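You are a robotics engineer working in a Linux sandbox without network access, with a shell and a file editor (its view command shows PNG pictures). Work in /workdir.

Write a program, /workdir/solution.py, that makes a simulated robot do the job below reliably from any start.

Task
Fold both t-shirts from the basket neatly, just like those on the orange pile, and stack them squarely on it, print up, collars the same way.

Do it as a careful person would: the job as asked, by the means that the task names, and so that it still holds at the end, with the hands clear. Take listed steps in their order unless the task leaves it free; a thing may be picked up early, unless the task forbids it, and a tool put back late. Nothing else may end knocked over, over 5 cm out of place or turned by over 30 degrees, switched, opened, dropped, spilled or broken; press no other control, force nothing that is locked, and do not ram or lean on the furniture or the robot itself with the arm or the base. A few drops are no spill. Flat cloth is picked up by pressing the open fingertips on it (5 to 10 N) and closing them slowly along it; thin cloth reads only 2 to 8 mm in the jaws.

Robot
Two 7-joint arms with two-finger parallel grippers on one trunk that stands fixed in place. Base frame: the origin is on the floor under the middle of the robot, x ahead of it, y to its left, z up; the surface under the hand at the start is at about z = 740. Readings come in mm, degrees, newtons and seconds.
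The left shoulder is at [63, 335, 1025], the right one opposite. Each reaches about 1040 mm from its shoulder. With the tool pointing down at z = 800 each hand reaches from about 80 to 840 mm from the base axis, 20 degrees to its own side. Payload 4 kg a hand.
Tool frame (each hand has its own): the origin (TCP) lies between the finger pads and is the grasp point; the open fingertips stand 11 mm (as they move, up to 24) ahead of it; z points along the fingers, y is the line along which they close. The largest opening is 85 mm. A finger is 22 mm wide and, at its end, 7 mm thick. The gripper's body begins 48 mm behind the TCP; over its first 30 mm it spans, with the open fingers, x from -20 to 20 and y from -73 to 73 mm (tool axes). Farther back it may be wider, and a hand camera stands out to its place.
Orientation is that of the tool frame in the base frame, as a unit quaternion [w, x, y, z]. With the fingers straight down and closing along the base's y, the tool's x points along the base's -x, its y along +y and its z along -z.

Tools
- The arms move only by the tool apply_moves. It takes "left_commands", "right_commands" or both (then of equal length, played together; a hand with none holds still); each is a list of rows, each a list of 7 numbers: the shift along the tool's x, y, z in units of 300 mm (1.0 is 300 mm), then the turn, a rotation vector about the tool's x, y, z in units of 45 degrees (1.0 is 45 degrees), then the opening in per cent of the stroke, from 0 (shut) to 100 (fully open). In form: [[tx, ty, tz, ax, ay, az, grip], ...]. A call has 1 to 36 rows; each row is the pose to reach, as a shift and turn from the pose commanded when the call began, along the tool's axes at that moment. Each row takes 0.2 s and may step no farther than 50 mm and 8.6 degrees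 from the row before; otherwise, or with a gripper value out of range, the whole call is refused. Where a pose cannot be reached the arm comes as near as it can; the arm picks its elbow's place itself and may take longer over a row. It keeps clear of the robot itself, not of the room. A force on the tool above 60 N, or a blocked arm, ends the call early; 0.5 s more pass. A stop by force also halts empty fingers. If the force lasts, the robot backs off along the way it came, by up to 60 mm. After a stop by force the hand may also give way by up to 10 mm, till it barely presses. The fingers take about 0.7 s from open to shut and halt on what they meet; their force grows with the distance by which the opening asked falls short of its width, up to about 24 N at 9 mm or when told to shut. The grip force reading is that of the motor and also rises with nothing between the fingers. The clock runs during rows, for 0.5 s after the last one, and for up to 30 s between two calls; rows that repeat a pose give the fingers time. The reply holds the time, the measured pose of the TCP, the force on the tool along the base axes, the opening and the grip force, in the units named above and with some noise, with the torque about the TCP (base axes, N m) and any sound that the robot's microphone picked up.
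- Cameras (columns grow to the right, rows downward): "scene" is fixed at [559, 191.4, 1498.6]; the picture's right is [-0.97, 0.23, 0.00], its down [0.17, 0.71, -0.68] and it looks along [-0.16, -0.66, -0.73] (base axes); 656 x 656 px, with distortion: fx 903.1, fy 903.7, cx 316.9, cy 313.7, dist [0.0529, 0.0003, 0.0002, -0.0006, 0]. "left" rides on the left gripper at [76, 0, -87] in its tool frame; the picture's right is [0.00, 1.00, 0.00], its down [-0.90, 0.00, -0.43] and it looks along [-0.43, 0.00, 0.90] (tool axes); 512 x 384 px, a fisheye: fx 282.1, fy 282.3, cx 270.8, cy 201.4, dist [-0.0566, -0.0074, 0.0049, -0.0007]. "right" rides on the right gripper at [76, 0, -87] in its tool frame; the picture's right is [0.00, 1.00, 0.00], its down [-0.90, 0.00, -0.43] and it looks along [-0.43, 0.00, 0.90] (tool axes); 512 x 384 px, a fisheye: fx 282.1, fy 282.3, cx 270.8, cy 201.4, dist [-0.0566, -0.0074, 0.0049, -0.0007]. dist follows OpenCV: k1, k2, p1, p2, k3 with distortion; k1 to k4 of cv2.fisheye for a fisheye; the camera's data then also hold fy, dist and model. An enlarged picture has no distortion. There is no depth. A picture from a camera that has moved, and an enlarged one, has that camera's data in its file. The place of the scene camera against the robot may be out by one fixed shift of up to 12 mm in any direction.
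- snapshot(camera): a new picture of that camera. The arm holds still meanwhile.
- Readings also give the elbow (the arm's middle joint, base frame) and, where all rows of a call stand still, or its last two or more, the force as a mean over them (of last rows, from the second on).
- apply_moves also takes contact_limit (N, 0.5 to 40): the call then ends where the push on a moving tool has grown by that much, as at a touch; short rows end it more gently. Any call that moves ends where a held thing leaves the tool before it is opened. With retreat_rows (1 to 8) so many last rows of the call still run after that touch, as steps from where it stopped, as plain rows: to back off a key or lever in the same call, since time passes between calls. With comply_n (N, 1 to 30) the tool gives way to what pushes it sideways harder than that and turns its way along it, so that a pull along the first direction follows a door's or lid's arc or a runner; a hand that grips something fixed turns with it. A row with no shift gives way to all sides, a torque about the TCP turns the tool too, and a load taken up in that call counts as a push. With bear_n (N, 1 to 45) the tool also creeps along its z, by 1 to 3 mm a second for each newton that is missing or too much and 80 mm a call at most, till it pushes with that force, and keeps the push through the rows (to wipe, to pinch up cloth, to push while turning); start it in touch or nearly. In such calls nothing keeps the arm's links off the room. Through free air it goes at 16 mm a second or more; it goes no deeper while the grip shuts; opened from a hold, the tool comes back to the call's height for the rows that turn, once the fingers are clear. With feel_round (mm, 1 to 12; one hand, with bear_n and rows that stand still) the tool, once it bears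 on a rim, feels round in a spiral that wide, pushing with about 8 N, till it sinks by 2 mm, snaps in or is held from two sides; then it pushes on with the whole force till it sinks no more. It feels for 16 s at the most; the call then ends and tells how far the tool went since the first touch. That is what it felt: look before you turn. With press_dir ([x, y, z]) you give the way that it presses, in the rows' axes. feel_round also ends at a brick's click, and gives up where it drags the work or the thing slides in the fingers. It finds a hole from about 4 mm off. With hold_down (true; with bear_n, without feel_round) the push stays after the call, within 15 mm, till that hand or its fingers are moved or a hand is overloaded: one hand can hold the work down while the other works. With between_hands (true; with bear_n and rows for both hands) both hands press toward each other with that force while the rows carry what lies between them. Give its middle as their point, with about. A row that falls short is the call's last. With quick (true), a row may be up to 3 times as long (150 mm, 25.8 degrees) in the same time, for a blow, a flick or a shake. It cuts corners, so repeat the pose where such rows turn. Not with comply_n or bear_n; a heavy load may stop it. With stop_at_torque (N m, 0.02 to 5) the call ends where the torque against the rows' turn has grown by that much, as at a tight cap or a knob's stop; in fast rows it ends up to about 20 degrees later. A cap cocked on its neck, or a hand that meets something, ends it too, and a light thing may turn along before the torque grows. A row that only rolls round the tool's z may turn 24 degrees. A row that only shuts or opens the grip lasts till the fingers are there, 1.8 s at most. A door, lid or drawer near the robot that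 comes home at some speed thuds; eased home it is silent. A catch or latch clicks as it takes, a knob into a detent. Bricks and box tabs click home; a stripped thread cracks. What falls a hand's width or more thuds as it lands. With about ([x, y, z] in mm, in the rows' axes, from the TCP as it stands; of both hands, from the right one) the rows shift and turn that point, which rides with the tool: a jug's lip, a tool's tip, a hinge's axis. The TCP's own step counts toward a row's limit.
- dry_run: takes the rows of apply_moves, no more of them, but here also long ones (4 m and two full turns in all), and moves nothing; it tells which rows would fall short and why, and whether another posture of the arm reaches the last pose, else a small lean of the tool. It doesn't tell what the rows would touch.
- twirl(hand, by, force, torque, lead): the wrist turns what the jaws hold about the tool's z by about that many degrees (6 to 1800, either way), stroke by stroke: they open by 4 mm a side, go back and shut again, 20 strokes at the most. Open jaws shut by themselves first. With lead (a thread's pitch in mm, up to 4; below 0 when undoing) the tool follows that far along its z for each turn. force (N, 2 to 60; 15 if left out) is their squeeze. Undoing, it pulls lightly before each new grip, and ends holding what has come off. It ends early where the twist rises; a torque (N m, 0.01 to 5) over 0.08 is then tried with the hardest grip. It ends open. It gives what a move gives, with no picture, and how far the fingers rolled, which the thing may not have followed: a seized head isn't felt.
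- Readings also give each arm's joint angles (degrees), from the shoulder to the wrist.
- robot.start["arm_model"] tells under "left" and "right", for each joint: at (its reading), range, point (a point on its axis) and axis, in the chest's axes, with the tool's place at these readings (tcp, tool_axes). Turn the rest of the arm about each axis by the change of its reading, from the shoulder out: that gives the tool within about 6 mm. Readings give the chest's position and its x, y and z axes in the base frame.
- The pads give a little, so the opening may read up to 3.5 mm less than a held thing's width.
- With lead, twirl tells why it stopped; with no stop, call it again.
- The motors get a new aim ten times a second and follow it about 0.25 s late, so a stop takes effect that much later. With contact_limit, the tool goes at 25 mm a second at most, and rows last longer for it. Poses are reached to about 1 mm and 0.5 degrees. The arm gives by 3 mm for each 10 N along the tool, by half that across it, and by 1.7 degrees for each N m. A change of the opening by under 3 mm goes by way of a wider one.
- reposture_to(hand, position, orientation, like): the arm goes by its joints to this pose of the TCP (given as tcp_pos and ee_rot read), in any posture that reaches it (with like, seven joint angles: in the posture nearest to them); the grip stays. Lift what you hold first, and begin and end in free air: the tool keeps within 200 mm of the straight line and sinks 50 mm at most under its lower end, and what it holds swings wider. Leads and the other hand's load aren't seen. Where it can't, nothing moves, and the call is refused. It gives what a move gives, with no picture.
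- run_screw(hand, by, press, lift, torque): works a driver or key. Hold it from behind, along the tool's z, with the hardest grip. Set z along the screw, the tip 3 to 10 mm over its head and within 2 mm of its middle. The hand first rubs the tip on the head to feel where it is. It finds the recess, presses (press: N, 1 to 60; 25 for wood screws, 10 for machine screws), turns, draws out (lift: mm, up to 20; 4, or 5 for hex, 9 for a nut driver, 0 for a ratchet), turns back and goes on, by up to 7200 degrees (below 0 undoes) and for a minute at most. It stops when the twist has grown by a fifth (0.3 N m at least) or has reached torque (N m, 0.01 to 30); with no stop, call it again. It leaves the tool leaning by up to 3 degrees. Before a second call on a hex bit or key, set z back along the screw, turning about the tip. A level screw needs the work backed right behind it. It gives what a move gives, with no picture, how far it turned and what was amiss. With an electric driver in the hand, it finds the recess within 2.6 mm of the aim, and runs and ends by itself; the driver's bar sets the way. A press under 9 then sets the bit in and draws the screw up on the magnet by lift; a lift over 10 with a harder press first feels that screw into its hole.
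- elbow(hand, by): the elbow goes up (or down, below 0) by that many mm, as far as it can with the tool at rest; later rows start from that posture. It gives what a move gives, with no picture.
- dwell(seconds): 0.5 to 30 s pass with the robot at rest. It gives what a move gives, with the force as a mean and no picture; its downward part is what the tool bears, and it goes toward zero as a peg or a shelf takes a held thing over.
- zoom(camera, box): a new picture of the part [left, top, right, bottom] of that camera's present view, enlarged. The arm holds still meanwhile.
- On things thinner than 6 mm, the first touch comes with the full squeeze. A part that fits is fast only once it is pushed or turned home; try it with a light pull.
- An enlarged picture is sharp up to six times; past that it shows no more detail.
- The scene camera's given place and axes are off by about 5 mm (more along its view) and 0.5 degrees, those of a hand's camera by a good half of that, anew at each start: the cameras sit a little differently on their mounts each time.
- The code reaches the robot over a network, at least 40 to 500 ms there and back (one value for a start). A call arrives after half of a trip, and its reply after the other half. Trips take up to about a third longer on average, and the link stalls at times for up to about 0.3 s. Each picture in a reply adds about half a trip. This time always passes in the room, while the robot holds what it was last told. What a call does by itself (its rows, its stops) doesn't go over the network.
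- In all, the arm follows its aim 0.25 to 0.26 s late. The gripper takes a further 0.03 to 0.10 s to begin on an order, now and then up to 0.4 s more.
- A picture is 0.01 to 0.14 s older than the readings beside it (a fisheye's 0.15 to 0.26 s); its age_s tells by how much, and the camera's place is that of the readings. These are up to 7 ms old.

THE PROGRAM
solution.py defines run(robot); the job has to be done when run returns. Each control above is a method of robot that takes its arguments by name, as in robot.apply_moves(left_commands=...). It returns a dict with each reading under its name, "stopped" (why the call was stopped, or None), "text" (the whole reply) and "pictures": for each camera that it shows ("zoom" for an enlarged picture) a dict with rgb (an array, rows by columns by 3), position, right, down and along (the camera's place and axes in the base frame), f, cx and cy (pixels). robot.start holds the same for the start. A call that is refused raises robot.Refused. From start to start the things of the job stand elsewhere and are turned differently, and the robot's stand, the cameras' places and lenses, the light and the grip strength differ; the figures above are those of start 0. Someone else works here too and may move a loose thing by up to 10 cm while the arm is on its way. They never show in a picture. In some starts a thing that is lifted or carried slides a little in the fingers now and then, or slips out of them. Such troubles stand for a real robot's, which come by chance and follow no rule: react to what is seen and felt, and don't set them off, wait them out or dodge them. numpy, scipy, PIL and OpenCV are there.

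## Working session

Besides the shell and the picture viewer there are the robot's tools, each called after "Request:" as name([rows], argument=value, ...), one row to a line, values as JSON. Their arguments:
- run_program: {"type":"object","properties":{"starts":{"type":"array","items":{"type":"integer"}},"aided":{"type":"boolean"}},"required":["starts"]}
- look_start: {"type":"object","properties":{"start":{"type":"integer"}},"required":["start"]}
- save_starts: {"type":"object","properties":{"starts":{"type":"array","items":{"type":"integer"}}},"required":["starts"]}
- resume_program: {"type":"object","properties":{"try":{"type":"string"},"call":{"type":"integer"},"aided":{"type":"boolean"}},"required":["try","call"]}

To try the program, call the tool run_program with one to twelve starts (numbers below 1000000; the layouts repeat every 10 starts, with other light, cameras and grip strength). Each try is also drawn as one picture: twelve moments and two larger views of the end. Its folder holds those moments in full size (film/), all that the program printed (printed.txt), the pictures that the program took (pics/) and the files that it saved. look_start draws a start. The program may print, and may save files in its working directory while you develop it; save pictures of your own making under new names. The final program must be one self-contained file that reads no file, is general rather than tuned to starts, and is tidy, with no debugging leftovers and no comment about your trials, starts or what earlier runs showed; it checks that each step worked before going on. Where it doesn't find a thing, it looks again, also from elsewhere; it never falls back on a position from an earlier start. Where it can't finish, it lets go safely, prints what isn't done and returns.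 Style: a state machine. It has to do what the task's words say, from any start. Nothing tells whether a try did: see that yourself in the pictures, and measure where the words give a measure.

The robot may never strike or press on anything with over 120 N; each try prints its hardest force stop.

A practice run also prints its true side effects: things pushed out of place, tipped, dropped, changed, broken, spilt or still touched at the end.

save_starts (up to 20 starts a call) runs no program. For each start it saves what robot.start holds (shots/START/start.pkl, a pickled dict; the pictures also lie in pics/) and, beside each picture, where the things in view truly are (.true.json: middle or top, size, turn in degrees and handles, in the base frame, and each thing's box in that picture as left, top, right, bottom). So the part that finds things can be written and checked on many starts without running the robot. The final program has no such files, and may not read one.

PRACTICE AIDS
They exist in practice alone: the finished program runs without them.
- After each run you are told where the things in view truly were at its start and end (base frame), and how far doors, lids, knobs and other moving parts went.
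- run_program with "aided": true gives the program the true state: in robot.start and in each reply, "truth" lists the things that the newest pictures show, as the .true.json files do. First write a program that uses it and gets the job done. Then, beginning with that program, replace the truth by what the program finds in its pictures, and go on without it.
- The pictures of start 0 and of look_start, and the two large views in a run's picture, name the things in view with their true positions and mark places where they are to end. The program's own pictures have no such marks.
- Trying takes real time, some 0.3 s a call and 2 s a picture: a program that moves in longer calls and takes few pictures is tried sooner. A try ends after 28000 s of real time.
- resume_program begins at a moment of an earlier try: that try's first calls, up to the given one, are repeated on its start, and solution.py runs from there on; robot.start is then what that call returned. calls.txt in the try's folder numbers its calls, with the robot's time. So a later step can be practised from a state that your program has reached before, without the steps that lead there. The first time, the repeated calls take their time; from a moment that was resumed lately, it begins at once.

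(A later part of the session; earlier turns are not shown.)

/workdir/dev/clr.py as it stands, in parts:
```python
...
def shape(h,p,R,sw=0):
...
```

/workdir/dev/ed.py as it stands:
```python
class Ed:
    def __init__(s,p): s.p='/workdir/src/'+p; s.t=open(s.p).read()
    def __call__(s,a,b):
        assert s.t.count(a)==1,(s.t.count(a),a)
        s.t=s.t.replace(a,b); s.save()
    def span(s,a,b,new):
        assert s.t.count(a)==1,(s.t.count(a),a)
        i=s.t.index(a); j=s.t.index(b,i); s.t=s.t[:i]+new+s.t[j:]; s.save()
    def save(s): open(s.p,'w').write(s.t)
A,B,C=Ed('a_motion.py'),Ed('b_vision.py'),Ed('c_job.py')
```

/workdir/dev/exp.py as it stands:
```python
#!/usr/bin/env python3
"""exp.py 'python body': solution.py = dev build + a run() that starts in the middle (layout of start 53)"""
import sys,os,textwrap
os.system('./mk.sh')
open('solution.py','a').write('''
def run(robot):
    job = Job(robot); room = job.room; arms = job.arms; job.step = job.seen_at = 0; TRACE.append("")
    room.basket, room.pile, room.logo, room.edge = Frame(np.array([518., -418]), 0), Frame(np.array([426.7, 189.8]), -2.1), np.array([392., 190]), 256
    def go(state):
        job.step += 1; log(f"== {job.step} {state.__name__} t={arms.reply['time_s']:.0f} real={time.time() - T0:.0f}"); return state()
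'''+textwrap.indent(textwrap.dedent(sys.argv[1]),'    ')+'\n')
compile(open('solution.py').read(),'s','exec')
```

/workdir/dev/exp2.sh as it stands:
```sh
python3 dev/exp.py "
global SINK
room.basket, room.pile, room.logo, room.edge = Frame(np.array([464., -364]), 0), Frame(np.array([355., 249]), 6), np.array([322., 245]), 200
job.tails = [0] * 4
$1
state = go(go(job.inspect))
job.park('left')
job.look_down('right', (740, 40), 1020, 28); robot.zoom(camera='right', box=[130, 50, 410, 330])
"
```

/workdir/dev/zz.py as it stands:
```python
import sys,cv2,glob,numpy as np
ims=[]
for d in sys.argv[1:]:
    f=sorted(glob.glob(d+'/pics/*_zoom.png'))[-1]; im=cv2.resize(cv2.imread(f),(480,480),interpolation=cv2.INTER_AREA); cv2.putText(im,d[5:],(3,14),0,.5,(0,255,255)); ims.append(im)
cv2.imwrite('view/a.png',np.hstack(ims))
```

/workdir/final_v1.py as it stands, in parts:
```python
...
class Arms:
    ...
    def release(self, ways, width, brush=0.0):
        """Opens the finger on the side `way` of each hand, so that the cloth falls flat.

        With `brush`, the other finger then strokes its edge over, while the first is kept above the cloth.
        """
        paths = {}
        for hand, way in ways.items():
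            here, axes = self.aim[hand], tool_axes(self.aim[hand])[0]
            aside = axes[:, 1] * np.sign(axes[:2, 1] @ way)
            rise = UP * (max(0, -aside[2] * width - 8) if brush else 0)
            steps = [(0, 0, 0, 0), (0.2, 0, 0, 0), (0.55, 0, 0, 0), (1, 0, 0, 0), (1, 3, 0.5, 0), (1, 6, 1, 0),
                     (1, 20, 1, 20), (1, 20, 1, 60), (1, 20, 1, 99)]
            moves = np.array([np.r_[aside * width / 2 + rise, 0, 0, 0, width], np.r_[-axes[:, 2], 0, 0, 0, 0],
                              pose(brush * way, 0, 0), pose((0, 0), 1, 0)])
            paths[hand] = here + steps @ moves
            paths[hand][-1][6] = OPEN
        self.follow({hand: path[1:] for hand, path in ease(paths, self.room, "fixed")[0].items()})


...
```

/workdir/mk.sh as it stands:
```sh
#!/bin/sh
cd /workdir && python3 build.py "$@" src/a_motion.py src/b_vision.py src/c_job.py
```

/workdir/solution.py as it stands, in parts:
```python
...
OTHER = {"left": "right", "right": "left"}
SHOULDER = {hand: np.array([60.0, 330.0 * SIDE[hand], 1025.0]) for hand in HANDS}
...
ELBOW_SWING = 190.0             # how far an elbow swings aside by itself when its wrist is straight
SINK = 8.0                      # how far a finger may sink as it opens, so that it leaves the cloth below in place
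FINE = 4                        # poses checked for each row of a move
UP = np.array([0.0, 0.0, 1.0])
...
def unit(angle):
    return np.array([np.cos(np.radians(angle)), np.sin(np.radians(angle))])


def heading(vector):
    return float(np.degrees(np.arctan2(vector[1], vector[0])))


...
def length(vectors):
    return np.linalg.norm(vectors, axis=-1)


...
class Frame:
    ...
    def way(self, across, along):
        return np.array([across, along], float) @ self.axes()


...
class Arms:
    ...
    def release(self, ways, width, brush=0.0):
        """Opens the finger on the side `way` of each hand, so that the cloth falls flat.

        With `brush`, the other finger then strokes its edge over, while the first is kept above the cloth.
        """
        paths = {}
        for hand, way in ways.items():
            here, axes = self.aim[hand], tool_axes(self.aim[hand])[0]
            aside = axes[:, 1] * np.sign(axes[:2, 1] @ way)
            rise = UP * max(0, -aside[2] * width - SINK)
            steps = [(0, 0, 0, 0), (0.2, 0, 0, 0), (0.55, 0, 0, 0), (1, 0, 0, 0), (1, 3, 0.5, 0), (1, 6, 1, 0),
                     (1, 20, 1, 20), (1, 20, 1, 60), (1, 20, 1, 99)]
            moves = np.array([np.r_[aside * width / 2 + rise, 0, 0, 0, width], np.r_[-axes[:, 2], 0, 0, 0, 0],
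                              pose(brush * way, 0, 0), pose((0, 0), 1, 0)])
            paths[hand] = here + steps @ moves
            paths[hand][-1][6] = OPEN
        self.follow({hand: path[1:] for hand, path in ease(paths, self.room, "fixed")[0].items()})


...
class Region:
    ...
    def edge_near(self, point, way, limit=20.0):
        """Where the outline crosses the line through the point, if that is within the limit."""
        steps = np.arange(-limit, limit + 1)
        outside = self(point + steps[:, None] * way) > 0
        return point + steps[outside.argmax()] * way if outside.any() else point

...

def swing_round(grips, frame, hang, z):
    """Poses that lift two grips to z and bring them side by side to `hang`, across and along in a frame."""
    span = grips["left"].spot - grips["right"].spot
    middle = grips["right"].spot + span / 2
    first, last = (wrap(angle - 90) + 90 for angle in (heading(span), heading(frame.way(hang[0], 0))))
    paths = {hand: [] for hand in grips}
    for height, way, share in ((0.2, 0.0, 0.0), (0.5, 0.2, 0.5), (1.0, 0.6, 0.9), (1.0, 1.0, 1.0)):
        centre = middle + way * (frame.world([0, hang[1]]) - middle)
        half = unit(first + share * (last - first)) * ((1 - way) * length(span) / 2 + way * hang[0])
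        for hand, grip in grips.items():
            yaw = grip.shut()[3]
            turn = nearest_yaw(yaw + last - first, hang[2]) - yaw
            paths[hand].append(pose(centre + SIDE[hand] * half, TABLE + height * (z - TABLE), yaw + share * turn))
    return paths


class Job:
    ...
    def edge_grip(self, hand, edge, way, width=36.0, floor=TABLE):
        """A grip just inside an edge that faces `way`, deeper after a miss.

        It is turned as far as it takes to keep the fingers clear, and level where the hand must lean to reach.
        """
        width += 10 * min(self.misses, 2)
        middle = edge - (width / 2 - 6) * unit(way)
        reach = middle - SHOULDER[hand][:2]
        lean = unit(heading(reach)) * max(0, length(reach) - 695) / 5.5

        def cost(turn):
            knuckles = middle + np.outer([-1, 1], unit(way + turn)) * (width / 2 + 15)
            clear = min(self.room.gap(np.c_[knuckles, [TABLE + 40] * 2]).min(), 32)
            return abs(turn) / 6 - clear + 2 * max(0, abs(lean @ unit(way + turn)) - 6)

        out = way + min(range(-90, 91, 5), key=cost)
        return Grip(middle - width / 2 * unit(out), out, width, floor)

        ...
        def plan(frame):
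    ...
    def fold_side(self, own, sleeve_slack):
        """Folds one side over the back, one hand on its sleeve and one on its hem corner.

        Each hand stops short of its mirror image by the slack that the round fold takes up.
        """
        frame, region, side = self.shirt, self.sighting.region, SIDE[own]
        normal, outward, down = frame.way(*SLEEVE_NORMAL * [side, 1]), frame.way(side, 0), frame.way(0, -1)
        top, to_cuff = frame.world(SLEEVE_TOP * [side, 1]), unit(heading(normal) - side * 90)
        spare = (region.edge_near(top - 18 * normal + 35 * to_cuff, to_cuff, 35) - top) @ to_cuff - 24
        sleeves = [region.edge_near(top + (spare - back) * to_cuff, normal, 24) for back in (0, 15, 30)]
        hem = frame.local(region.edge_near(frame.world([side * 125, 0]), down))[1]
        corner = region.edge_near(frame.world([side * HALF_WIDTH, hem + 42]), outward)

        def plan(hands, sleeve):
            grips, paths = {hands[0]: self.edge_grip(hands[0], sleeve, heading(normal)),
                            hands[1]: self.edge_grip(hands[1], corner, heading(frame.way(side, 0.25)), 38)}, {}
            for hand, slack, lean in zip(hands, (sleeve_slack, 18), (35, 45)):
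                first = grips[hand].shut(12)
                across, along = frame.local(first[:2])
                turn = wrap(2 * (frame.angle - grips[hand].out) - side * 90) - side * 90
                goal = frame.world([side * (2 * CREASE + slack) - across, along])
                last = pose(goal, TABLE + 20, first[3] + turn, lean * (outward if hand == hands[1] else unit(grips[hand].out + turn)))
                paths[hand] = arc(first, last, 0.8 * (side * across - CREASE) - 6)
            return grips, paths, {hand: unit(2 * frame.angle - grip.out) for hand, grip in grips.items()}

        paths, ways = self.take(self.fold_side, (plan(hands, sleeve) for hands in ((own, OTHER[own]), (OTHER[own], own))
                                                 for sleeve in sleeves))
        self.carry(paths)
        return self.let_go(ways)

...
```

View /workdir/view/a.png

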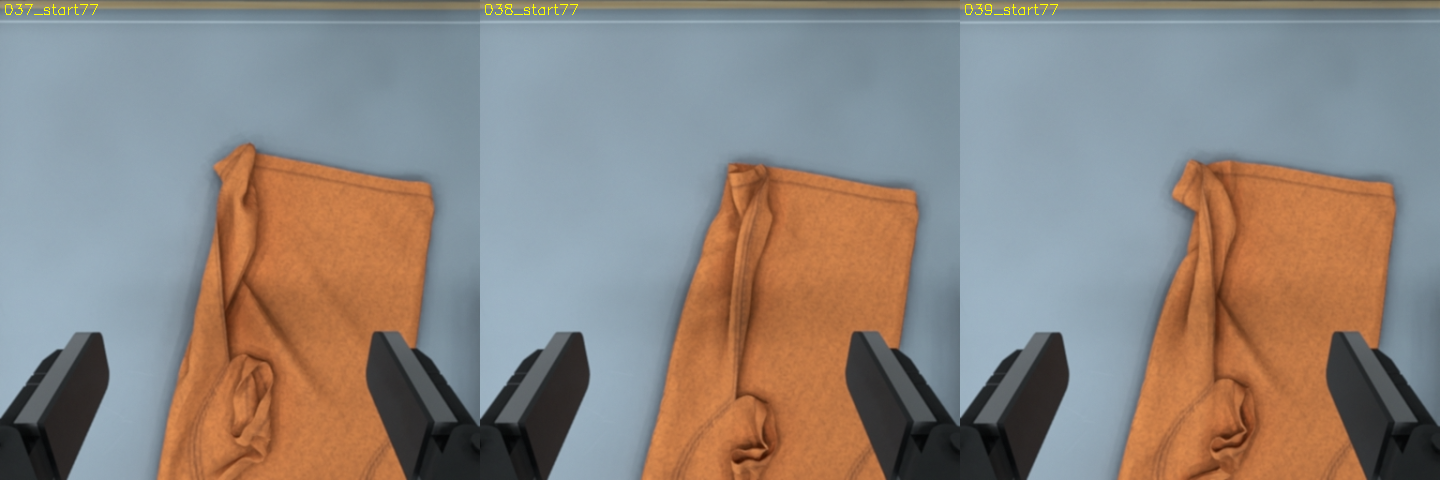

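```bash
cd /workdir && grep -n "class Grip" -A32 src/a_motion.py; sh dev/exp2.sh "SINK=99" && sed -i 's|return Grip(middle - width / 2 \* unit(out), out, width, floor)|return Grip(middle + lean / 3 - width / 2 * unit(out), out, width, floor)|' solution.py && grep -c "middle + lean / 3" solution.py
```

```text
224:class Grip:
225-    """Where jaws close on cloth: one finger stays on the spot, the other comes from the heading `out`.
226-
227-    The hand tilts by `dip`, so that this finger scrapes along the table while the first stands on the cloth.
228-    """
229-    spot: np.ndarray
230-    out: float
231-    width: float = 38.0
232-    floor: float = TABLE
233-    push: float = 8.0
234-    lean: tuple = (0, 0)
235-    dip: float = 1.5
236-
237-    def shut(self, rise=0.0):
238-        return pose(self.spot, self.floor + rise, self.out + 90, self.lean - self.dip * unit(self.out))
239-
240-    def opened(self):
241-        return self.stance(self.shut(), self.width, self.floor)
242-
243-    def stance(self, shut, opening, z):
244-        """The pose, turned like `shut`, in which the lowest corner of the open fingers is at z."""
245-        axes = tool_axes(shut)[0]
246-        drawn_back = 56.8 - np.sqrt(57**2 - (opening / 2 - 5.1)**2)
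247-        place = np.r_[self.spot + unit(self.out) * opening / 2, z] + drawn_back * axes[:, 2]
248-        place[2] += abs(axes[2, 1]) * (opening / 2 + 7) + abs(axes[2, 0]) * 9
249-        return np.r_[place, shut[3:6], opening]
250-
251-
252-class Arms:
253-    """The two arms, with the pose that each was last told to take."""
254-
255-    def __init__(self, robot, room):
256-        self.robot, self.room = robot, room
1
```

Request:
resume_program(try="034_start77", call=103, aided=true)

```text
start 77: the program ran to its end; ended at 318 s after 22 calls; force stops 0; side effects: none; picture: runs/040_start77/film.png
truly, at the start (base frame, mm): orange t-shirt middle [576.0, -352.0, 770.0], its own corners (two of the hem, then the upper outer ends) [[559.0, -344.0, 745.0], [593.0, -403.0, 745.0], [615.0, -439.0, 749.0], [510.0, -279.0, 745.0]], the middle of its top edge [577.0, -467.0, 745.0], 24% lying open; orange t-shirt middle [337.0, -360.0, 766.0], its own corners (two of the hem, then the upper outer ends) [[389.0, -353.0, 749.0], [370.0, -362.0, 746.0], [300.0, -303.0, 745.0], [422.0, -438.0, 745.0]], the middle of its top edge [289.0, -405.0, 746.0], 23% lying open; shirt basket middle [462.0, -368.0, 765.0], turned -90.0 degrees; folded orange t-shirt middle [354.0, 250.0, 771.0], turned -84.0 degrees; folded orange t-shirt middle [366.0, 259.0, 750.0], turned -87.0 degrees
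truly, at the end (base frame, mm): orange t-shirt middle [576.0, -352.0, 770.0], its own corners (two of the hem, then the upper outer ends) [[559.0, -344.0, 745.0], [593.0, -403.0, 745.0], [615.0, -439.0, 749.0], [510.0, -279.0, 745.0]], the middle of its top edge [577.0, -467.0, 745.0], 24% lying open; orange t-shirt middle [610.0, -19.0, 746.0], its own corners (two of the hem, then the upper outer ends) [[832.0, -10.0, 747.0], [806.0, -172.0, 742.0], [495.0, -125.0, 741.0], [510.0, 27.0, 761.0]], the middle of its top edge [419.0, 48.0, 742.0], 70% lying open; folded orange t-shirt middle [354.0, 250.0, 771.0], turned -84.0 degrees; folded orange t-shirt middle [366.0, 259.0, 750.0], turned -87.0 degrees
```

```bash
cd /workdir && sh dev/exp2.sh "SINK=99" && sed -i 's|frame.world(\[side \* HALF_WIDTH, hem + 42\])|frame.world([side * HALF_WIDTH, hem + 28])|' solution.py && grep -c "hem + 28" solution.py
```

```text
1
```

Request:
resume_program(try="034_start77", call=103, aided=true)

```text
start 77: the program ran to its end; ended at 316 s after 22 calls; force stops 0; side effects: none; picture: runs/041_start77/film.png
truly, at the start (base frame, mm): orange t-shirt middle [576.0, -352.0, 770.0], its own corners (two of the hem, then the upper outer ends) [[559.0, -344.0, 745.0], [593.0, -403.0, 745.0], [615.0, -439.0, 749.0], [510.0, -279.0, 745.0]], the middle of its top edge [577.0, -467.0, 745.0], 24% lying open; orange t-shirt middle [337.0, -360.0, 766.0], its own corners (two of the hem, then the upper outer ends) [[389.0, -353.0, 749.0], [370.0, -362.0, 746.0], [300.0, -303.0, 745.0], [422.0, -438.0, 745.0]], the middle of its top edge [289.0, -405.0, 746.0], 23% lying open; shirt basket middle [462.0, -368.0, 765.0], turned -90.0 degrees;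 folded orange t-shirt middle [354.0, 250.0, 771.0], turned -84.0 degrees; folded orange t-shirt middle [366.0, 259.0, 750.0], turned -87.0 degrees
truly, at the end (base frame, mm): orange t-shirt middle [576.0, -352.0, 770.0], its own corners (two of the hem, then the upper outer ends) [[559.0, -344.0, 745.0], [593.0, -403.0, 745.0], [615.0, -439.0, 749.0], [510.0, -279.0, 745.0]], the middle of its top edge [577.0, -467.0, 745.0], 24% lying open; orange t-shirt middle [611.0, -19.0, 746.0], its own corners (two of the hem, then the upper outer ends) [[837.0, 39.0, 754.0], [807.0, -171.0, 742.0], [495.0, -125.0, 741.0], [520.0, 24.0, 763.0]], the middle of its top edge [422.0, 49.0, 742.0], 69% lying open; folded orange t-shirt middle [354.0, 250.0, 771.0], turned -84.0 degrees; folded orange t-shirt middle [366.0, 259.0, 750.0], turned -87.0 degrees
```

```bash
cd /workdir && ls runs | tail -3 && python3 dev/zz.py $(ls -d runs/*_start77 | tail -3)
```

```text
039_start77
040_start77
041_start77
```

View /workdir/view/a.png

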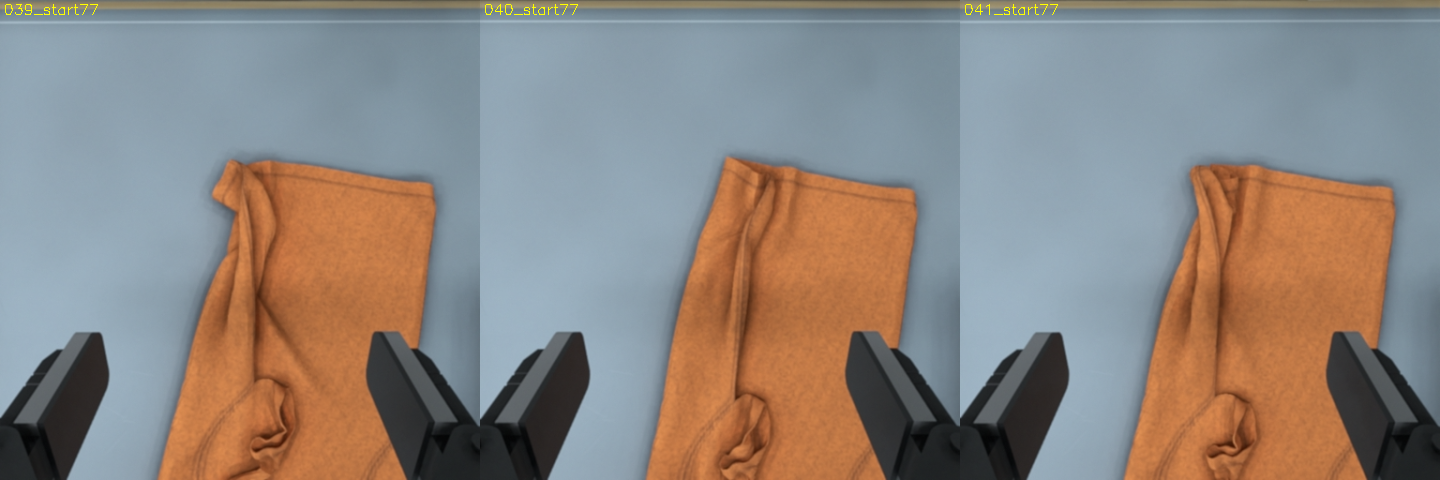

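```bash
cd /workdir && PYTHONPATH=dev python3 - <<'E'
from ed import *
A('''SINK = 8.0                      # how far a finger may sink as it opens, so that it leaves the cloth below in place
''','')
A('''rise = UP * max(0, -aside[2] * width - SINK)''','''rise = UP * (max(0, -aside[2] * width - 8) if brush else 0)''')
C('''def swing_round(''','''def reaching_lean(hand, xy):
    """About how a hand must lean to reach a point on the table."""
    reach = xy - SHOULDER[hand][:2]
    return unit(heading(reach)) * max(0, length(reach) - 695) / 5.5


def swing_round(''')
C('''        reach = middle - SHOULDER[hand][:2]
        lean = unit(heading(reach)) * max(0, length(reach) - 695) / 5.5
''','''        lean = reaching_lean(hand, middle)
''')
C('''        Each hand stops short of its mirror image by the slack that the round fold takes up.
''','''        Each hand stops short of its mirror image by the slack that the round fold takes up.
        Leaning fingers touch with their near corners, so the hand at the hem is set that much farther out.
''')
C('''            grips, paths = {hands[0]: self.edge_grip(hands[0], sleeve, heading(normal)),
                            hands[1]: self.edge_grip(hands[1], corner, heading(frame.way(side, 0.25)), 38)}, {}
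''','''            farther = corner + reaching_lean(hands[1], corner) / 3
            grips, paths = {hands[0]: self.edge_grip(hands[0], sleeve, heading(normal)),
                            hands[1]: self.edge_grip(hands[1], farther, heading(frame.way(side, 0.25)), 38)}, {}
''')
E
sed 's/^state = go(go(job.inspect))/state = go(go(go(go(job.inspect))))/; s/(740, 40), 1020, 28/(700, -10), 1080, 24/; s/130, 50, 410, 330/100, 20, 440, 360/' dev/exp2.sh > dev/exp3.sh; sh dev/exp3.sh "pass"; grep -c reaching_lean solution.py; grep -h "plan " runs/034_start7*/log.txt 2>/dev/null | head -3; grep -h -A2 "_side" runs/028_start6*/log.txt | grep "plan" | cut -c1-230
```

```text
3
  plan 1.8 1.8 {'left': ([-0.5, -0.9]), 'right': ([ 0., -1.])} {'left': (([433., 130.]), 149, ([419.,  -1.,  -6.])), 'right': (([742., 172.]), 119, ([389.,  24.,  13.]))}
  plan 0.1 0.1 {'left': ([-0.7, -0.7]), 'right': ([ 0., -1.])} {'left': (([433., 120.]), 164, ([434.,  -0.,  -8.])), 'right': (([742., 172.]), 119, ([389.,  24.,  13.]))}
  plan 0.1 0.1 {'right': ([-0.9, -0.5]), 'left': ([-0.8,  0.6])} {'right': (([ 567., -251.]), -178, ([-88.,   2.,  -3.])), 'left': (([816., -82.]), -108, ([-18.,  29.,  -9.]))}
  plan 0.1 0.1 {'left': ([-0.6, -0.8]), 'right': ([ 0., -1.])} {'left': (([421., 130.]), 159, ([429.,   1.,  -3.])), 'right': (([730., 155.]), 119, ([389.,  21.,  11.]))}
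  plan 0.1 0.1 {'right': ([-1. ,  0.3]), 'left': ([-0.8,  0.7])} {'right': (([ 512., -196.]), -134, ([-44.,   1.,   1.])), 'left': (([804., -83.]), -109, ([-19.,  27.,  -8.]))}
  plan 1.0 0.4 {'left': ([-0.6, -0.8]), 'right': ([ 0.1, -1. ])} {'left': (([447., 192.]), 163, ([433.,   1.,  -7.])), 'right': (([742., 256.]), 123, ([393.,  31.,  22.]))}
  plan 0.3 0.3 {'right': ([-0.8, -0.6]), 'left': ([-0.8,  0.6])} {'right': (([ 568., -154.]), -179, ([-89.,   2.,  -7.])), 'left': (([831.,   9.]), -104, ([-14.,  25.,  -5.]))}
  plan 2.0 1.4 {'left': ([-0.1, -1. ]), 'right': ([ 0.1, -1. ])} {'left': (([427., 197.]), 133, ([403.,   3.,   0.])), 'right': (([740., 259.]), 123, ([393.,  29.,  24.]))}
  plan 2.0 1.5 {'left': ([-0.5, -0.9]), 'right': ([ 0.1, -1. ])} {'left': (([429., 189.]), 158, ([428.,   1.,  -2.])), 'right': (([740., 259.]), 123, ([393.,  29.,  24.]))}
  plan 0.1 0.1 {'right': ([-0.8, -0.6]), 'left': ([-0.8,  0.7])} {'right': (([ 561., -140.]), -174, ([-84.,   1.,   0.])), 'left': (([828.,  14.]), -99, ([-9., 25., -3.]))}
  plan 0.8 0.1 {'left': ([-0.5, -0.9]), 'right': ([-0.6, -0.8])} {'left': (([577., 140.]), 100, ([370.,   0.,  -2.])), 'right': (([883.,  39.]), 110, ([380.,  36.,  12.]))}
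  plan 3.4 0.3 {'right': ([-0.8,  0.6]), 'left': ([-0.3,  1. ])} {'right': (([ 526., -200.]), -157, ([-67.,   1.,   2.])), 'left': (([ 846., -218.]), -122, ([-32.,  45., -27.]))}
  plan 3.4 0.3 {'right': ([-0.8,  0.6]), 'left': ([-0.3,  1. ])} {'right': (([ 514., -189.]), -157, ([-67.,   1.,   2.])), 'left': (([ 846., -218.]), -122, ([-32.,  45., -27.]))}
  plan 0.9 0.1 {'left': ([-0.9, -0.3]), 'right': ([-0.6, -0.8])} {'left': (([609., 170.]), 138, ([408.,   1.,  -1.])), 'right': (([880.,  43.]), 108, ([378.,  37.,  11.]))}
  plan 2.5 0.2 {'right': ([-0.7,  0.7]), 'left': ([-0.1,  1. ])} {'right': (([ 525., -179.]), -162, ([-72.,  -0.,   9.])), 'left': (([ 829., -214.]), -121, ([-31.,  40., -25.]))}
  plan 2.5 0.3 {'right': ([-0.7,  0.7]), 'left': ([-0.1,  1. ])} {'right': (([ 517., -166.]), -162, ([-72.,   0.,   9.])), 'left': (([ 829., -214.]), -121, ([-31.,  40., -26.]))}
  plan 0.1 0.1 {'left': ([-0.7, -0.7]), 'right': ([ 0., -1.])} {'left': (([394., 185.]), 164, ([434.,   1.,  -2.])), 'right': (([684., 205.]), 119, ([389.,  21.,  11.]))}
  plan 0.1 0.1 {'right': ([-1. , -0.2]), 'left': ([-0.7,  0.7])} {'right': (([ 462., -174.]), -158, ([-68.,   1.,   1.])), 'left': (([753., -49.]), -102, ([-12.,  18.,  -3.]))}
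  plan 0.1 0.1 {'left': ([-0.7, -0.7]), 'right': ([-0., -1.])} {'left': (([378., 186.]), 163, ([433.,   2.,   2.])), 'right': (([684., 199.]), 117, ([387.,  21.,  10.]))}
  plan 0.1 0.1 {'right': ([-1. ,  0.3]), 'left': ([-0.6,  0.8])} {'right': (([ 462., -158.]), -135, ([-45.,   1.,   1.])), 'left': (([744., -47.]), -99, ([-9., 17., -2.]))}
  plan 0.3 0.1 {'left': ([-0.8, -0.7]), 'right': ([-0.7, -0.7])} {'left': (([528., 190.]), 119, ([389.,   1.,  -1.])), 'right': (([836.,  99.]), 114, ([384.,  32.,  13.]))}
  plan 0.1 0.1 {'right': ([-0.8,  0.6]), 'left': ([-0.2,  1. ])} {'right': (([ 477., -138.]), -157, ([-67.,   1.,   3.])), 'left': (([ 792., -146.]), -117, ([-27.,  29., -14.]))}
  plan 0.2 0.1 {'left': ([-0.9, -0.4]), 'right': ([-0.6, -0.8])} {'left': (([537., 210.]), 135, ([405.,   1.,  -1.])), 'right': (([831.,  96.]), 110, ([380.,  33.,  11.]))}
  plan 0.1 0.1 {'right': ([-0.8,  0.6]), 'left': ([-0.1,  1. ])} {'right': (([ 476., -125.]), -158, ([-68.,   0.,   7.])), 'left': (([ 787., -146.]), -113, ([-23.,  29., -13.]))}
  plan 2.9 2.2 {'left': ([-0.3, -0.9]), 'right': ([-0.2, -1. ])} {'left': (([458., 239.]), 130, ([400.,   1.,  -1.])), 'right': (([767., 234.]), 124, ([394.,  33.,  21.]))}
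  plan 0.9 0.1 {'left': ([-0.7, -0.7]), 'right': ([-0.2, -1. ])} {'left': (([458., 231.]), 155, ([425.,   1.,  -1.])), 'right': (([767., 234.]), 124, ([394.,  33.,  21.]))}
  plan 0.1 0.1 {'right': ([-1. ,  0.2]), 'left': ([-0.6,  0.8])} {'right': (([ 497., -117.]), -149, ([-59.,   1.,   1.])), 'left': (([806., -28.]), -104, ([-14.,  24.,  -5.]))}
  plan 0.9 0.1 {'left': ([-0.8, -0.6]), 'right': ([-0.2, -1. ])} {'left': (([445., 220.]), 159, ([429.,   1.,  -1.])), 'right': (([763., 238.]), 124, ([394.,  33.,  21.]))}
  plan 0.1 0.1 {'right': ([-1. ,  0.2]), 'left': ([-0.6,  0.8])} {'right': (([ 511., -113.]), -148, ([-58.,   1.,   1.])), 'left': (([807., -14.]), -102, ([-12.,  23.,  -4.]))}
```

Request:
resume_program(try="034_start77", call=103, aided=true)

```text
start 77: the program ran to its end; ended at 356 s after 40 calls; force stops 0; side effects: none; picture: runs/042_start77/film.png
truly, at the start (base frame, mm): orange t-shirt middle [576.0, -352.0, 770.0], its own corners (two of the hem, then the upper outer ends) [[559.0, -344.0, 745.0], [593.0, -403.0, 745.0], [615.0, -439.0, 749.0], [510.0, -279.0, 745.0]], the middle of its top edge [577.0, -467.0, 745.0], 24% lying open; orange t-shirt middle [337.0, -360.0, 766.0], its own corners (two of the hem, then the upper outer ends) [[389.0, -353.0, 749.0], [370.0, -362.0, 746.0], [300.0, -303.0, 745.0], [422.0, -438.0, 745.0]], the middle of its top edge [289.0, -405.0, 746.0], 23% lying open; shirt basket middle [462.0, -368.0, 765.0], turned -90.0 degrees; folded orange t-shirt middle [354.0, 250.0, 771.0], turned -84.0 degrees; folded orange t-shirt middle [366.0, 259.0, 750.0], turned -87.0 degrees
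truly, at the end (base frame, mm): orange t-shirt middle [576.0, -352.0, 770.0], its own corners (two of the hem, then the upper outer ends) [[559.0, -344.0, 745.0], [593.0, -403.0, 745.0], [615.0, -439.0, 749.0], [510.0, -279.0, 745.0]], the middle of its top edge [577.0, -467.0, 745.0], 24% lying open; orange t-shirt middle [608.0, 13.0, 748.0], its own corners (two of the hem, then the upper outer ends) [[835.0, 2.0, 756.0], [824.0, -36.0, 758.0], [514.0, -17.0, 776.0], [503.0, 23.0, 764.0]], the middle of its top edge [412.0, 55.0, 742.0], 49% lying open; folded orange t-shirt middle [354.0, 250.0, 771.0], turned -84.0 degrees; folded orange t-shirt middle [366.0, 259.0, 750.0], turned -87.0 degrees
```

```bash
cd /workdir && d=$(ls -d runs/*_start77 | tail -1) && echo $d && grep "==\|plan\|SETB" $d/log.txt | cut -c1-250 && python3 - $d <<'E'
import cv2,numpy as np,glob,sys
d=sys.argv[1]
f=sorted(glob.glob(d+'/pics/*_zoom.png'))[-1]; ims=[cv2.resize(cv2.imread(f),(480,480),interpolation=cv2.INTER_AREA)]
s=cv2.imread(sorted(glob.glob(d+'/s[0-9]*.png'))[-1]); ims.append(cv2.resize(s,(int(s.shape[1]*480/s.shape[0]),480)))
cv2.imwrite('view/a.png',np.hstack(ims))
E
```

```text
runs/042_start77
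== 1 inspect t=271 real=0
== 2 fold_first_side t=284 real=20
  plan 0.9 0.1 {'left': ([-0.9, -0.3]), 'right': ([-0.7, -0.7])} {'left': (([543., 202.]), 139, ([409.,   1.,  -1.])), 'right': (([847., 112.]), 114, ([384.,  36.,  15.]))}
== 3 inspect t=312 real=134
== 4 fold_second_side t=323 real=153
  plan 0.1 0.1 {'right': ([-0.8,  0.6]), 'left': ([-0.2,  1. ])} {'right': (([ 469., -138.]), -159, ([-69.,   1.,   3.])), 'left': (([ 789., -155.]), -119, ([-29.,  29., -15.]))}
```

View /workdir/view/a.png

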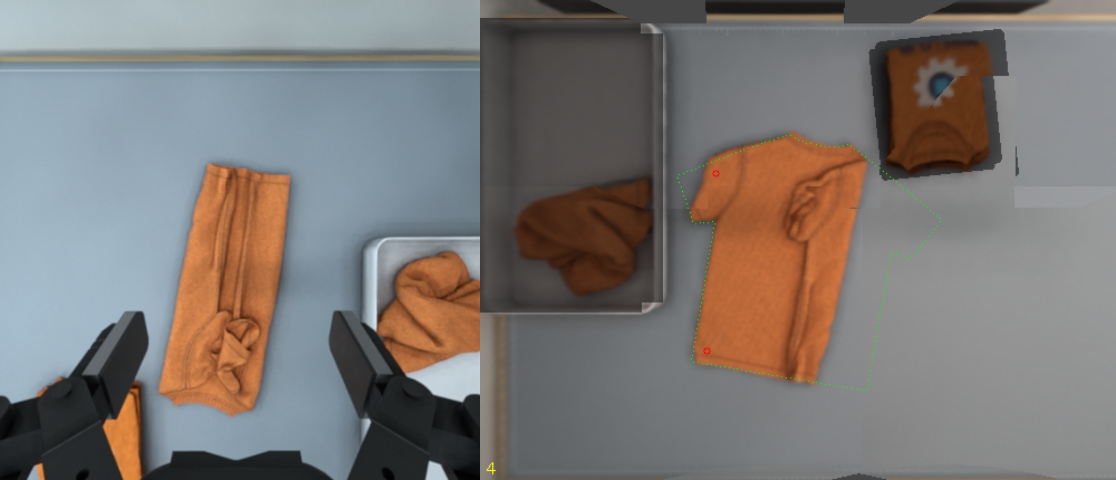

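```bash
cd /workdir && PYTHONPATH=dev python3 - <<'E'
from ed import *
C('''        sleeves = [region.edge_near(top + (spare - back) * to_cuff, normal, 24) for back in (0, 15, 30)]
''','')
C('''        def plan(hands, sleeve):
            farther = corner + reaching_lean(hands[1], corner) / 3
''','''        def plan(hands, from_cuff, farther):
            sleeve = region.edge_near(top + (spare - from_cuff) * to_cuff, normal, 24)
            flank = corner + farther * reaching_lean(hands[1], corner) / 3
''')
C('''self.edge_grip(hands[1], farther, heading''','''self.edge_grip(hands[1], flank, heading''')
C('''(plan(hands, sleeve) for hands in ((own, OTHER[own]), (OTHER[own], own))
                                                 for sleeve in sleeves))''','''(plan(hands, *choice) for hands in ((own, OTHER[own]), (OTHER[own], own))
                                                 for choice in ((0, 1), (15, 1), (30, 1), (0, 0))))''')
C('''so the hand at the hem is set that much farther out.''','''so the hand at the hem is set farther out, if it can reach.''')
E
./mk.sh --final && diff final_v1.py solution.py; python3 -m pyflakes solution.py 2>&1 | head; grep -c "#D" solution.py; wc -l solution.py; (OMP_NUM_THREADS=1 timeout 150 python3 dev/fakef.py 922 | tail -3 | cut -c1-400)
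```

```text
454a455,460
> def balanced(pixels, grey):
>     """Colours against the grey of the mat. Red that is overexposed is told from green and blue."""
>     red, green, blue = (pixels / grey).T
>     return np.c_[np.where(pixels[:, 0] > 245, np.maximum(red, green**2 / blue), red), green, blue]
> 
> 
505c511
<                 colour[nearer], self.camera[nearer] = rgb[nearer] / np.median(rgb[plain], axis=0), picture["position"]
---
>                 colour[nearer], self.camera[nearer] = balanced(rgb[nearer], np.median(rgb[plain], axis=0)), picture["position"]
805a812,817
> def reaching_lean(hand, xy):
>     """About how a hand must lean to reach a point on the table."""
>     reach = xy - SHOULDER[hand][:2]
>     return unit(heading(reach)) * max(0, length(reach) - 695) / 5.5
> 
> 
917,918c929
<         reach = middle - SHOULDER[hand][:2]
<         lean = unit(heading(reach)) * max(0, length(reach) - 695) / 5.5
---
>         lean = reaching_lean(hand, middle)
1153a1165
>         Leaning fingers touch with their near corners, so the hand at the hem is set farther out, if it can reach.
1159d1170
<         sleeves = [region.edge_near(top + (spare - back) * to_cuff, normal, 24) for back in (0, 15, 30)]
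1163c1174,1176
<         def plan(hands, sleeve):
---
>         def plan(hands, from_cuff, farther):
>             sleeve = region.edge_near(top + (spare - from_cuff) * to_cuff, normal, 24)
>             flank = corner + farther * reaching_lean(hands[1], corner) / 3
1165c1178
<                             hands[1]: self.edge_grip(hands[1], corner, heading(frame.way(side, 0.25)), 38)}, {}
---
>                             hands[1]: self.edge_grip(hands[1], flank, heading(frame.way(side, 0.25)), 38)}, {}
1175,1176c1188,1189
<         paths, ways = self.take(self.fold_side, (plan(hands, sleeve) for hands in ((own, OTHER[own]), (OTHER[own], own))
<                                                  for sleeve in sleeves))
---
>         paths, ways = self.take(self.fold_side, (plan(hands, *choice) for hands in ((own, OTHER[own]), (OTHER[own], own))
>                                                  for choice in ((0, 1), (15, 1), (30, 1), (0, 0))))
python3.13: No module named pyflakes
0
1357 solution.py
922    wall gap 128 ups 0
```

```bash
cd /workdir && cp solution.py final_v2.py && tail -25 dev/fakef.py | cut -c1-220
```

```text
        if n=='fetch': f.inb.remove(min(f.inb,key=lambda a:length(f.B.world([0,a])-job.held[0])))
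        (h,p),=A.items(); F=Frame(p,heading(-ways[h])); Rg=OLD.Region.mirrored([(10,-20),(60,100),(90,330),(8,490)]); f.shape=lambda q:Rg(F.local(q))
        if n=='fetch' and len(f.inb)==1 and not os.environ.get('T'):
            F=Frame(F.origin,F.angle+90); F=Frame(F.world([205,-320]),F.angle); f.shape=Lie(F,-90,-240).distance; f.logo=F.world([0,288]) if f.flip<2 else None
    elif n=='stretch':
        d=heading(A['right']-A['left']); F=Frame(0,d+51); F.origin=A['left']-20*unit(d)-F.way(-160,0); L=Lie(F,-51,-100.7); f.shape=L.distance
        if os.environ.get('T'): F=Frame((A['left']+A['right'])/2,d-90); F=Frame(F.world([0,-310]),F.angle); f.shape=Lie(F,90,330).distance
        if f.flip: f.logo=F.world([0,288])
    elif n=='turn_aside':
        F=Frame((A['left']+A['right'])/2,heading(A['left']-A['right'])+(90 if job.hold.tail==0 else -90)); F=Frame(F.world([0,-job.hold.along]),F.angle)
        f.shape=(Lie(F,-90,-100) if job.hold.tail==0 else Lie(F,90,270)).distance; f.logo=F.world([0,288 if job.hold.tail==0 else 215]) if job.hold.print_up else None
    elif n.startswith('spread'):
        F=Frame((A['left']+A['right'])/2,heading(A['left']-A['right'])+90); f.F=Frame(F.world([0,-job.hold.along]),F.angle); f.shape=Lie(f.F).distance; f.k=0
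        if f.flip==2: f.logo=f.F.world([0,288]); f.flip=0
    elif n=='fold_side':
        f.k+=1; f.shape=Lie(f.F,0,84).distance if f.k==1 else lambda q:box_distance(f.F.local(q)-[0,215],(170,430))
    elif n=='fold_in_half':
        F=Frame((A["left"]+A["right"])/2,heading(-ways["left"])); f.shape=lambda q:box_distance(F.local(q)-[0,70],(178,215)); f.logo=F.world([0,103])
    else: f.shape=None; f.top+=21
    return orig(job,ways,*a,**k)
S.Job.let_go=let_go
if __name__=='__main__':
  for a in sys.argv[1:]:
    n,flip=int(a[0]),int(a[1]); d=f'/tmp/fake{a}'; os.system(f'rm -rf {d}; mkdir {d}'); os.chdir(d);  S.LIMIT=1e9; S.T0=time.time(); S.SHIRTS=int(a[2]) if len(a)>2 else 1; S.MOST_STEPS=24*S.SHIRTS
    print(a,end=' '); f=Fake(n,flip); S.run(f); print('   wall gap',round(f.gap),'ups',f.ups)
```

Request:
run_program(starts=[71,74,76,78,87,85])

```text
start 71: the program ran to its end; ended at 933 s after 339 calls; force stops 0; side effects: none; picture: runs/043_start71/film.png
truly, at the start (base frame, mm): orange t-shirt middle [719.0, -409.0, 770.0], its own corners (two of the hem, then the upper outer ends) [[702.0, -401.0, 745.0], [736.0, -460.0, 745.0], [757.0, -497.0, 749.0], [654.0, -336.0, 745.0]], the middle of its top edge [719.0, -524.0, 745.0], 24% lying open; orange t-shirt middle [480.0, -415.0, 766.0], its own corners (two of the hem, then the upper outer ends) [[532.0, -409.0, 749.0], [513.0, -417.0, 746.0], [444.0, -357.0, 745.0], [564.0, -494.0, 745.0]], the middle of its top edge [432.0, -459.0, 746.0], 23% lying open; shirt basket middle [605.0, -424.0, 765.0], turned -91.0 degrees; folded orange t-shirt middle [520.0, 285.0, 771.0], turned -68.0 degrees
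truly, at the end (base frame, mm): orange t-shirt middle [514.0, 279.0, 818.0], its own corners (two of the hem, then the upper outer ends) [[582.0, 347.0, 811.0], [622.0, 294.0, 816.0], [500.0, 230.0, 814.0], [493.0, 283.0, 820.0]], the middle of its top edge [619.0, 302.0, 820.0], 26% lying open; orange t-shirt middle [514.0, 290.0, 793.0], its own corners (two of the hem, then the upper outer ends) [[598.0, 351.0, 794.0], [613.0, 291.0, 796.0], [492.0, 271.0, 786.0], [478.0, 319.0, 790.0]], the middle of its top edge [614.0, 319.0, 791.0], 26% lying open; folded orange t-shirt middle [521.0, 285.0, 771.0], turned -68.0 degrees; folded orange t-shirt middle [528.0, 293.0, 750.0], turned -70.0 degrees; shirt basket middle [605.0, -424.0, 765.0], turned -91.0 degrees

start 74: the program ran to its end; ended at 922 s after 342 calls; force stops 0; side effects: none; picture: runs/043_start74/film.png
truly, at the start (base frame, mm): orange t-shirt middle [676.0, -356.0, 770.0], its own corners (two of the hem, then the upper outer ends) [[658.0, -349.0, 745.0], [693.0, -407.0, 745.0], [715.0, -443.0, 749.0], [609.0, -284.0, 745.0]], the middle of its top edge [677.0, -471.0, 745.0], 24% lying open; orange t-shirt middle [437.0, -365.0, 766.0], its own corners (two of the hem, then the upper outer ends) [[489.0, -358.0, 749.0], [470.0, -367.0, 746.0], [399.0, -308.0, 745.0], [522.0, -443.0, 745.0]], the middle of its top edge [389.0, -410.0, 746.0], 23% lying open; shirt basket middle [561.0, -373.0, 765.0], turned -90.0 degrees
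truly, at the end (base frame, mm): orange t-shirt middle [479.0, 316.0, 823.0], its own corners (two of the hem, then the upper outer ends) [[585.0, 348.0, 816.0], [584.0, 310.0, 823.0], [431.0, 268.0, 812.0], [438.0, 335.0, 818.0]], the middle of its top edge [577.0, 306.0, 837.0], 22% lying open; orange t-shirt middle [482.0, 311.0, 794.0], its own corners (two of the hem, then the upper outer ends) [[579.0, 348.0, 789.0], [583.0, 294.0, 789.0], [466.0, 309.0, 792.0], [475.0, 326.0, 788.0]], the middle of its top edge [584.0, 300.0, 800.0], 24% lying open; folded orange t-shirt middle [490.0, 315.0, 771.0], turned -88.0 degrees; folded orange t-shirt middle [500.0, 320.0, 750.0], turned -90.0 degrees; shirt basket middle [561.0, -373.0, 765.0], turned -90.0 degrees

start 76: the program ran to its end; ended at 809 s after 320 calls; force stops 0; side effects: none; picture: runs/043_start76/film.png
truly, at the start (base frame, mm): orange t-shirt middle [631.0, -410.0, 770.0], its own corners (two of the hem, then the upper outer ends) [[614.0, -403.0, 745.0], [648.0, -461.0, 745.0], [669.0, -498.0, 749.0], [566.0, -337.0, 745.0]], the middle of its top edge [631.0, -525.0, 745.0], 24% lying open; orange t-shirt middle [392.0, -416.0, 766.0], its own corners (two of the hem, then the upper outer ends) [[444.0, -410.0, 749.0], [425.0, -418.0, 746.0], [355.0, -359.0, 745.0], [477.0, -495.0, 745.0]], the middle of its top edge [344.0, -460.0, 746.0], 23% lying open; shirt basket middle [517.0, -425.0, 765.0], turned -90.0 degrees
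truly, at the end (base frame, mm): orange t-shirt middle [452.0, 281.0, 819.0], its own corners (two of the hem, then the upper outer ends) [[551.0, 332.0, 825.0], [552.0, 289.0, 815.0], [425.0, 268.0, 816.0], [401.0, 303.0, 810.0]], the middle of its top edge [544.0, 318.0, 823.0], 25% lying open; orange t-shirt middle [452.0, 282.0, 793.0], its own corners (two of the hem, then the upper outer ends) [[547.0, 350.0, 790.0], [547.0, 278.0, 802.0], [440.0, 263.0, 790.0], [425.0, 289.0, 786.0]], the middle of its top edge [545.0, 319.0, 796.0], 26% lying open; folded orange t-shirt middle [457.0, 284.0, 771.0], turned -75.0 degrees; shirt basket middle [517.0, -425.0, 765.0], turned -90.0 degrees; folded orange t-shirt middle [467.0, 296.0, 750.0], turned -77.0 degrees

start 78: the program ran to its end; ended at 1620 s after 616 calls; force stops 0; side effects: none; picture: runs/043_start78/film.png
truly, at the start (base frame, mm): orange t-shirt middle [726.0, -406.0, 770.0], its own corners (two of the hem, then the upper outer ends) [[708.0, -399.0, 745.0], [743.0, -457.0, 745.0], [765.0, -493.0, 749.0], [659.0, -334.0, 745.0]], the middle of its top edge [728.0, -521.0, 745.0], 24% lying open; orange t-shirt middle [487.0, -417.0, 766.0], its own corners (two of the hem, then the upper outer ends) [[539.0, -410.0, 749.0], [520.0, -418.0, 746.0], [449.0, -360.0, 745.0], [573.0, -494.0, 745.0]], the middle of its top edge [440.0, -462.0, 746.0], 22% lying open; shirt basket middle [612.0, -424.0, 765.0], turned -89.0 degrees; folded orange t-shirt middle [517.0, 270.0, 771.0], turned -79.0 degrees; folded orange t-shirt middle [527.0, 282.0, 750.0], turned -82.0 degrees
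truly, at the end (base frame, mm): orange t-shirt middle [512.0, 268.0, 821.0], its own corners (two of the hem, then the upper outer ends) [[607.0, 323.0, 822.0], [617.0, 267.0, 815.0], [483.0, 222.0, 821.0], [489.0, 289.0, 812.0]], the middle of its top edge [606.0, 294.0, 828.0], 23% lying open; orange t-shirt middle [512.0, 266.0, 793.0], its own corners (two of the hem, then the upper outer ends) [[596.0, 346.0, 785.0], [631.0, 239.0, 803.0], [473.0, 242.0, 790.0], [511.0, 243.0, 802.0]], the middle of its top edge [610.0, 268.0, 804.0], 26% lying open; folded orange t-shirt middle [517.0, 270.0, 771.0], turned -79.0 degrees; folded orange t-shirt middle [527.0, 282.0, 750.0], turned -82.0 degrees; shirt basket middle [612.0, -424.0, 765.0], turned -89.0 degrees

start 87: the program ran to its end; ended at 811 s after 321 calls; force stops 0; side effects: none; picture: runs/043_start87/film.png
truly, at the start (base frame, mm): orange t-shirt middle [576.0, -352.0, 770.0], its own corners (two of the hem, then the upper outer ends) [[558.0, -345.0, 745.0], [593.0, -403.0, 745.0], [615.0, -439.0, 749.0], [510.0, -279.0, 745.0]], the middle of its top edge [577.0, -467.0, 745.0], 24% lying open; orange t-shirt middle [337.0, -360.0, 766.0], its own corners (two of the hem, then the upper outer ends) [[389.0, -354.0, 749.0], [370.0, -362.0, 746.0], [300.0, -303.0, 745.0], [422.0, -439.0, 745.0]], the middle of its top edge [289.0, -405.0, 746.0], 23% lying open; shirt basket middle [462.0, -368.0, 765.0], turned -90.0 degrees
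truly, at the end (base frame, mm): orange t-shirt middle [354.0, 251.0, 817.0], its own corners (two of the hem, then the upper outer ends) [[476.0, 317.0, 823.0], [470.0, 228.0, 811.0], [315.0, 234.0, 811.0], [314.0, 249.0, 816.0]], the middle of its top edge [453.0, 252.0, 816.0], 26% lying open; orange t-shirt middle [365.0, 249.0, 792.0], its own corners (two of the hem, then the upper outer ends) [[465.0, 307.0, 792.0], [467.0, 255.0, 790.0], [364.0, 245.0, 786.0], [362.0, 234.0, 796.0]], the middle of its top edge [462.0, 275.0, 793.0], 27% lying open; shirt basket middle [462.0, -368.0, 765.0], turned -90.0 degrees; folded orange t-shirt middle [354.0, 250.0, 771.0], turned -84.0 degrees; folded orange t-shirt middle [366.0, 259.0, 750.0], turned -87.0 degrees

start 85: the program ran to its end; ended at 1496 s after 558 calls; force stops 0; side effects: none; picture: runs/043_start85/film.png
truly, at the start (base frame, mm): orange t-shirt middle [570.0, -463.0, 770.0], its own corners (two of the hem, then the upper outer ends) [[553.0, -456.0, 745.0], [587.0, -514.0, 745.0], [609.0, -550.0, 749.0], [505.0, -390.0, 745.0]], the middle of its top edge [571.0, -578.0, 745.0], 24% lying open; orange t-shirt middle [331.0, -470.0, 766.0], its own corners (two of the hem, then the upper outer ends) [[383.0, -464.0, 749.0], [364.0, -472.0, 746.0], [294.0, -413.0, 745.0], [416.0, -549.0, 745.0]], the middle of its top edge [283.0, -515.0, 746.0], 23% lying open; folded orange t-shirt middle [407.0, 215.0, 771.0], turned -70.0 degrees; shirt basket middle [456.0, -479.0, 765.0], turned -90.0 degrees; folded orange t-shirt middle [416.0, 225.0, 750.0], turned -73.0 degrees
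truly, at the end (base frame, mm): orange t-shirt middle [402.0, 218.0, 819.0], its own corners (two of the hem, then the upper outer ends) [[490.0, 277.0, 827.0], [509.0, 226.0, 812.0], [391.0, 194.0, 807.0], [371.0, 262.0, 817.0]], the middle of its top edge [491.0, 257.0, 827.0], 24% lying open; orange t-shirt middle [406.0, 217.0, 792.0], its own corners (two of the hem, then the upper outer ends) [[484.0, 293.0, 802.0], [520.0, 209.0, 796.0], [389.0, 274.0, 789.0], [433.0, 205.0, 799.0]], the middle of its top edge [499.0, 246.0, 798.0], 27% lying open; shirt basket middle [456.0, -479.0, 765.0], turned -90.0 degrees; folded orange t-shirt middle [407.0, 215.0, 771.0], turned -70.0 degrees; folded orange t-shirt middle [416.0, 225.0, 750.0], turned -73.0 degrees
```

```bash
cd /workdir && for d in runs/043_start*; do echo "-- $d"; cat $d/printed.txt; done; python3 dev/end.py runs/043_start*
```

```text
-- runs/043_start71
-- runs/043_start74
-- runs/043_start76
-- runs/043_start78
-- runs/043_start85
-- runs/043_start87
```

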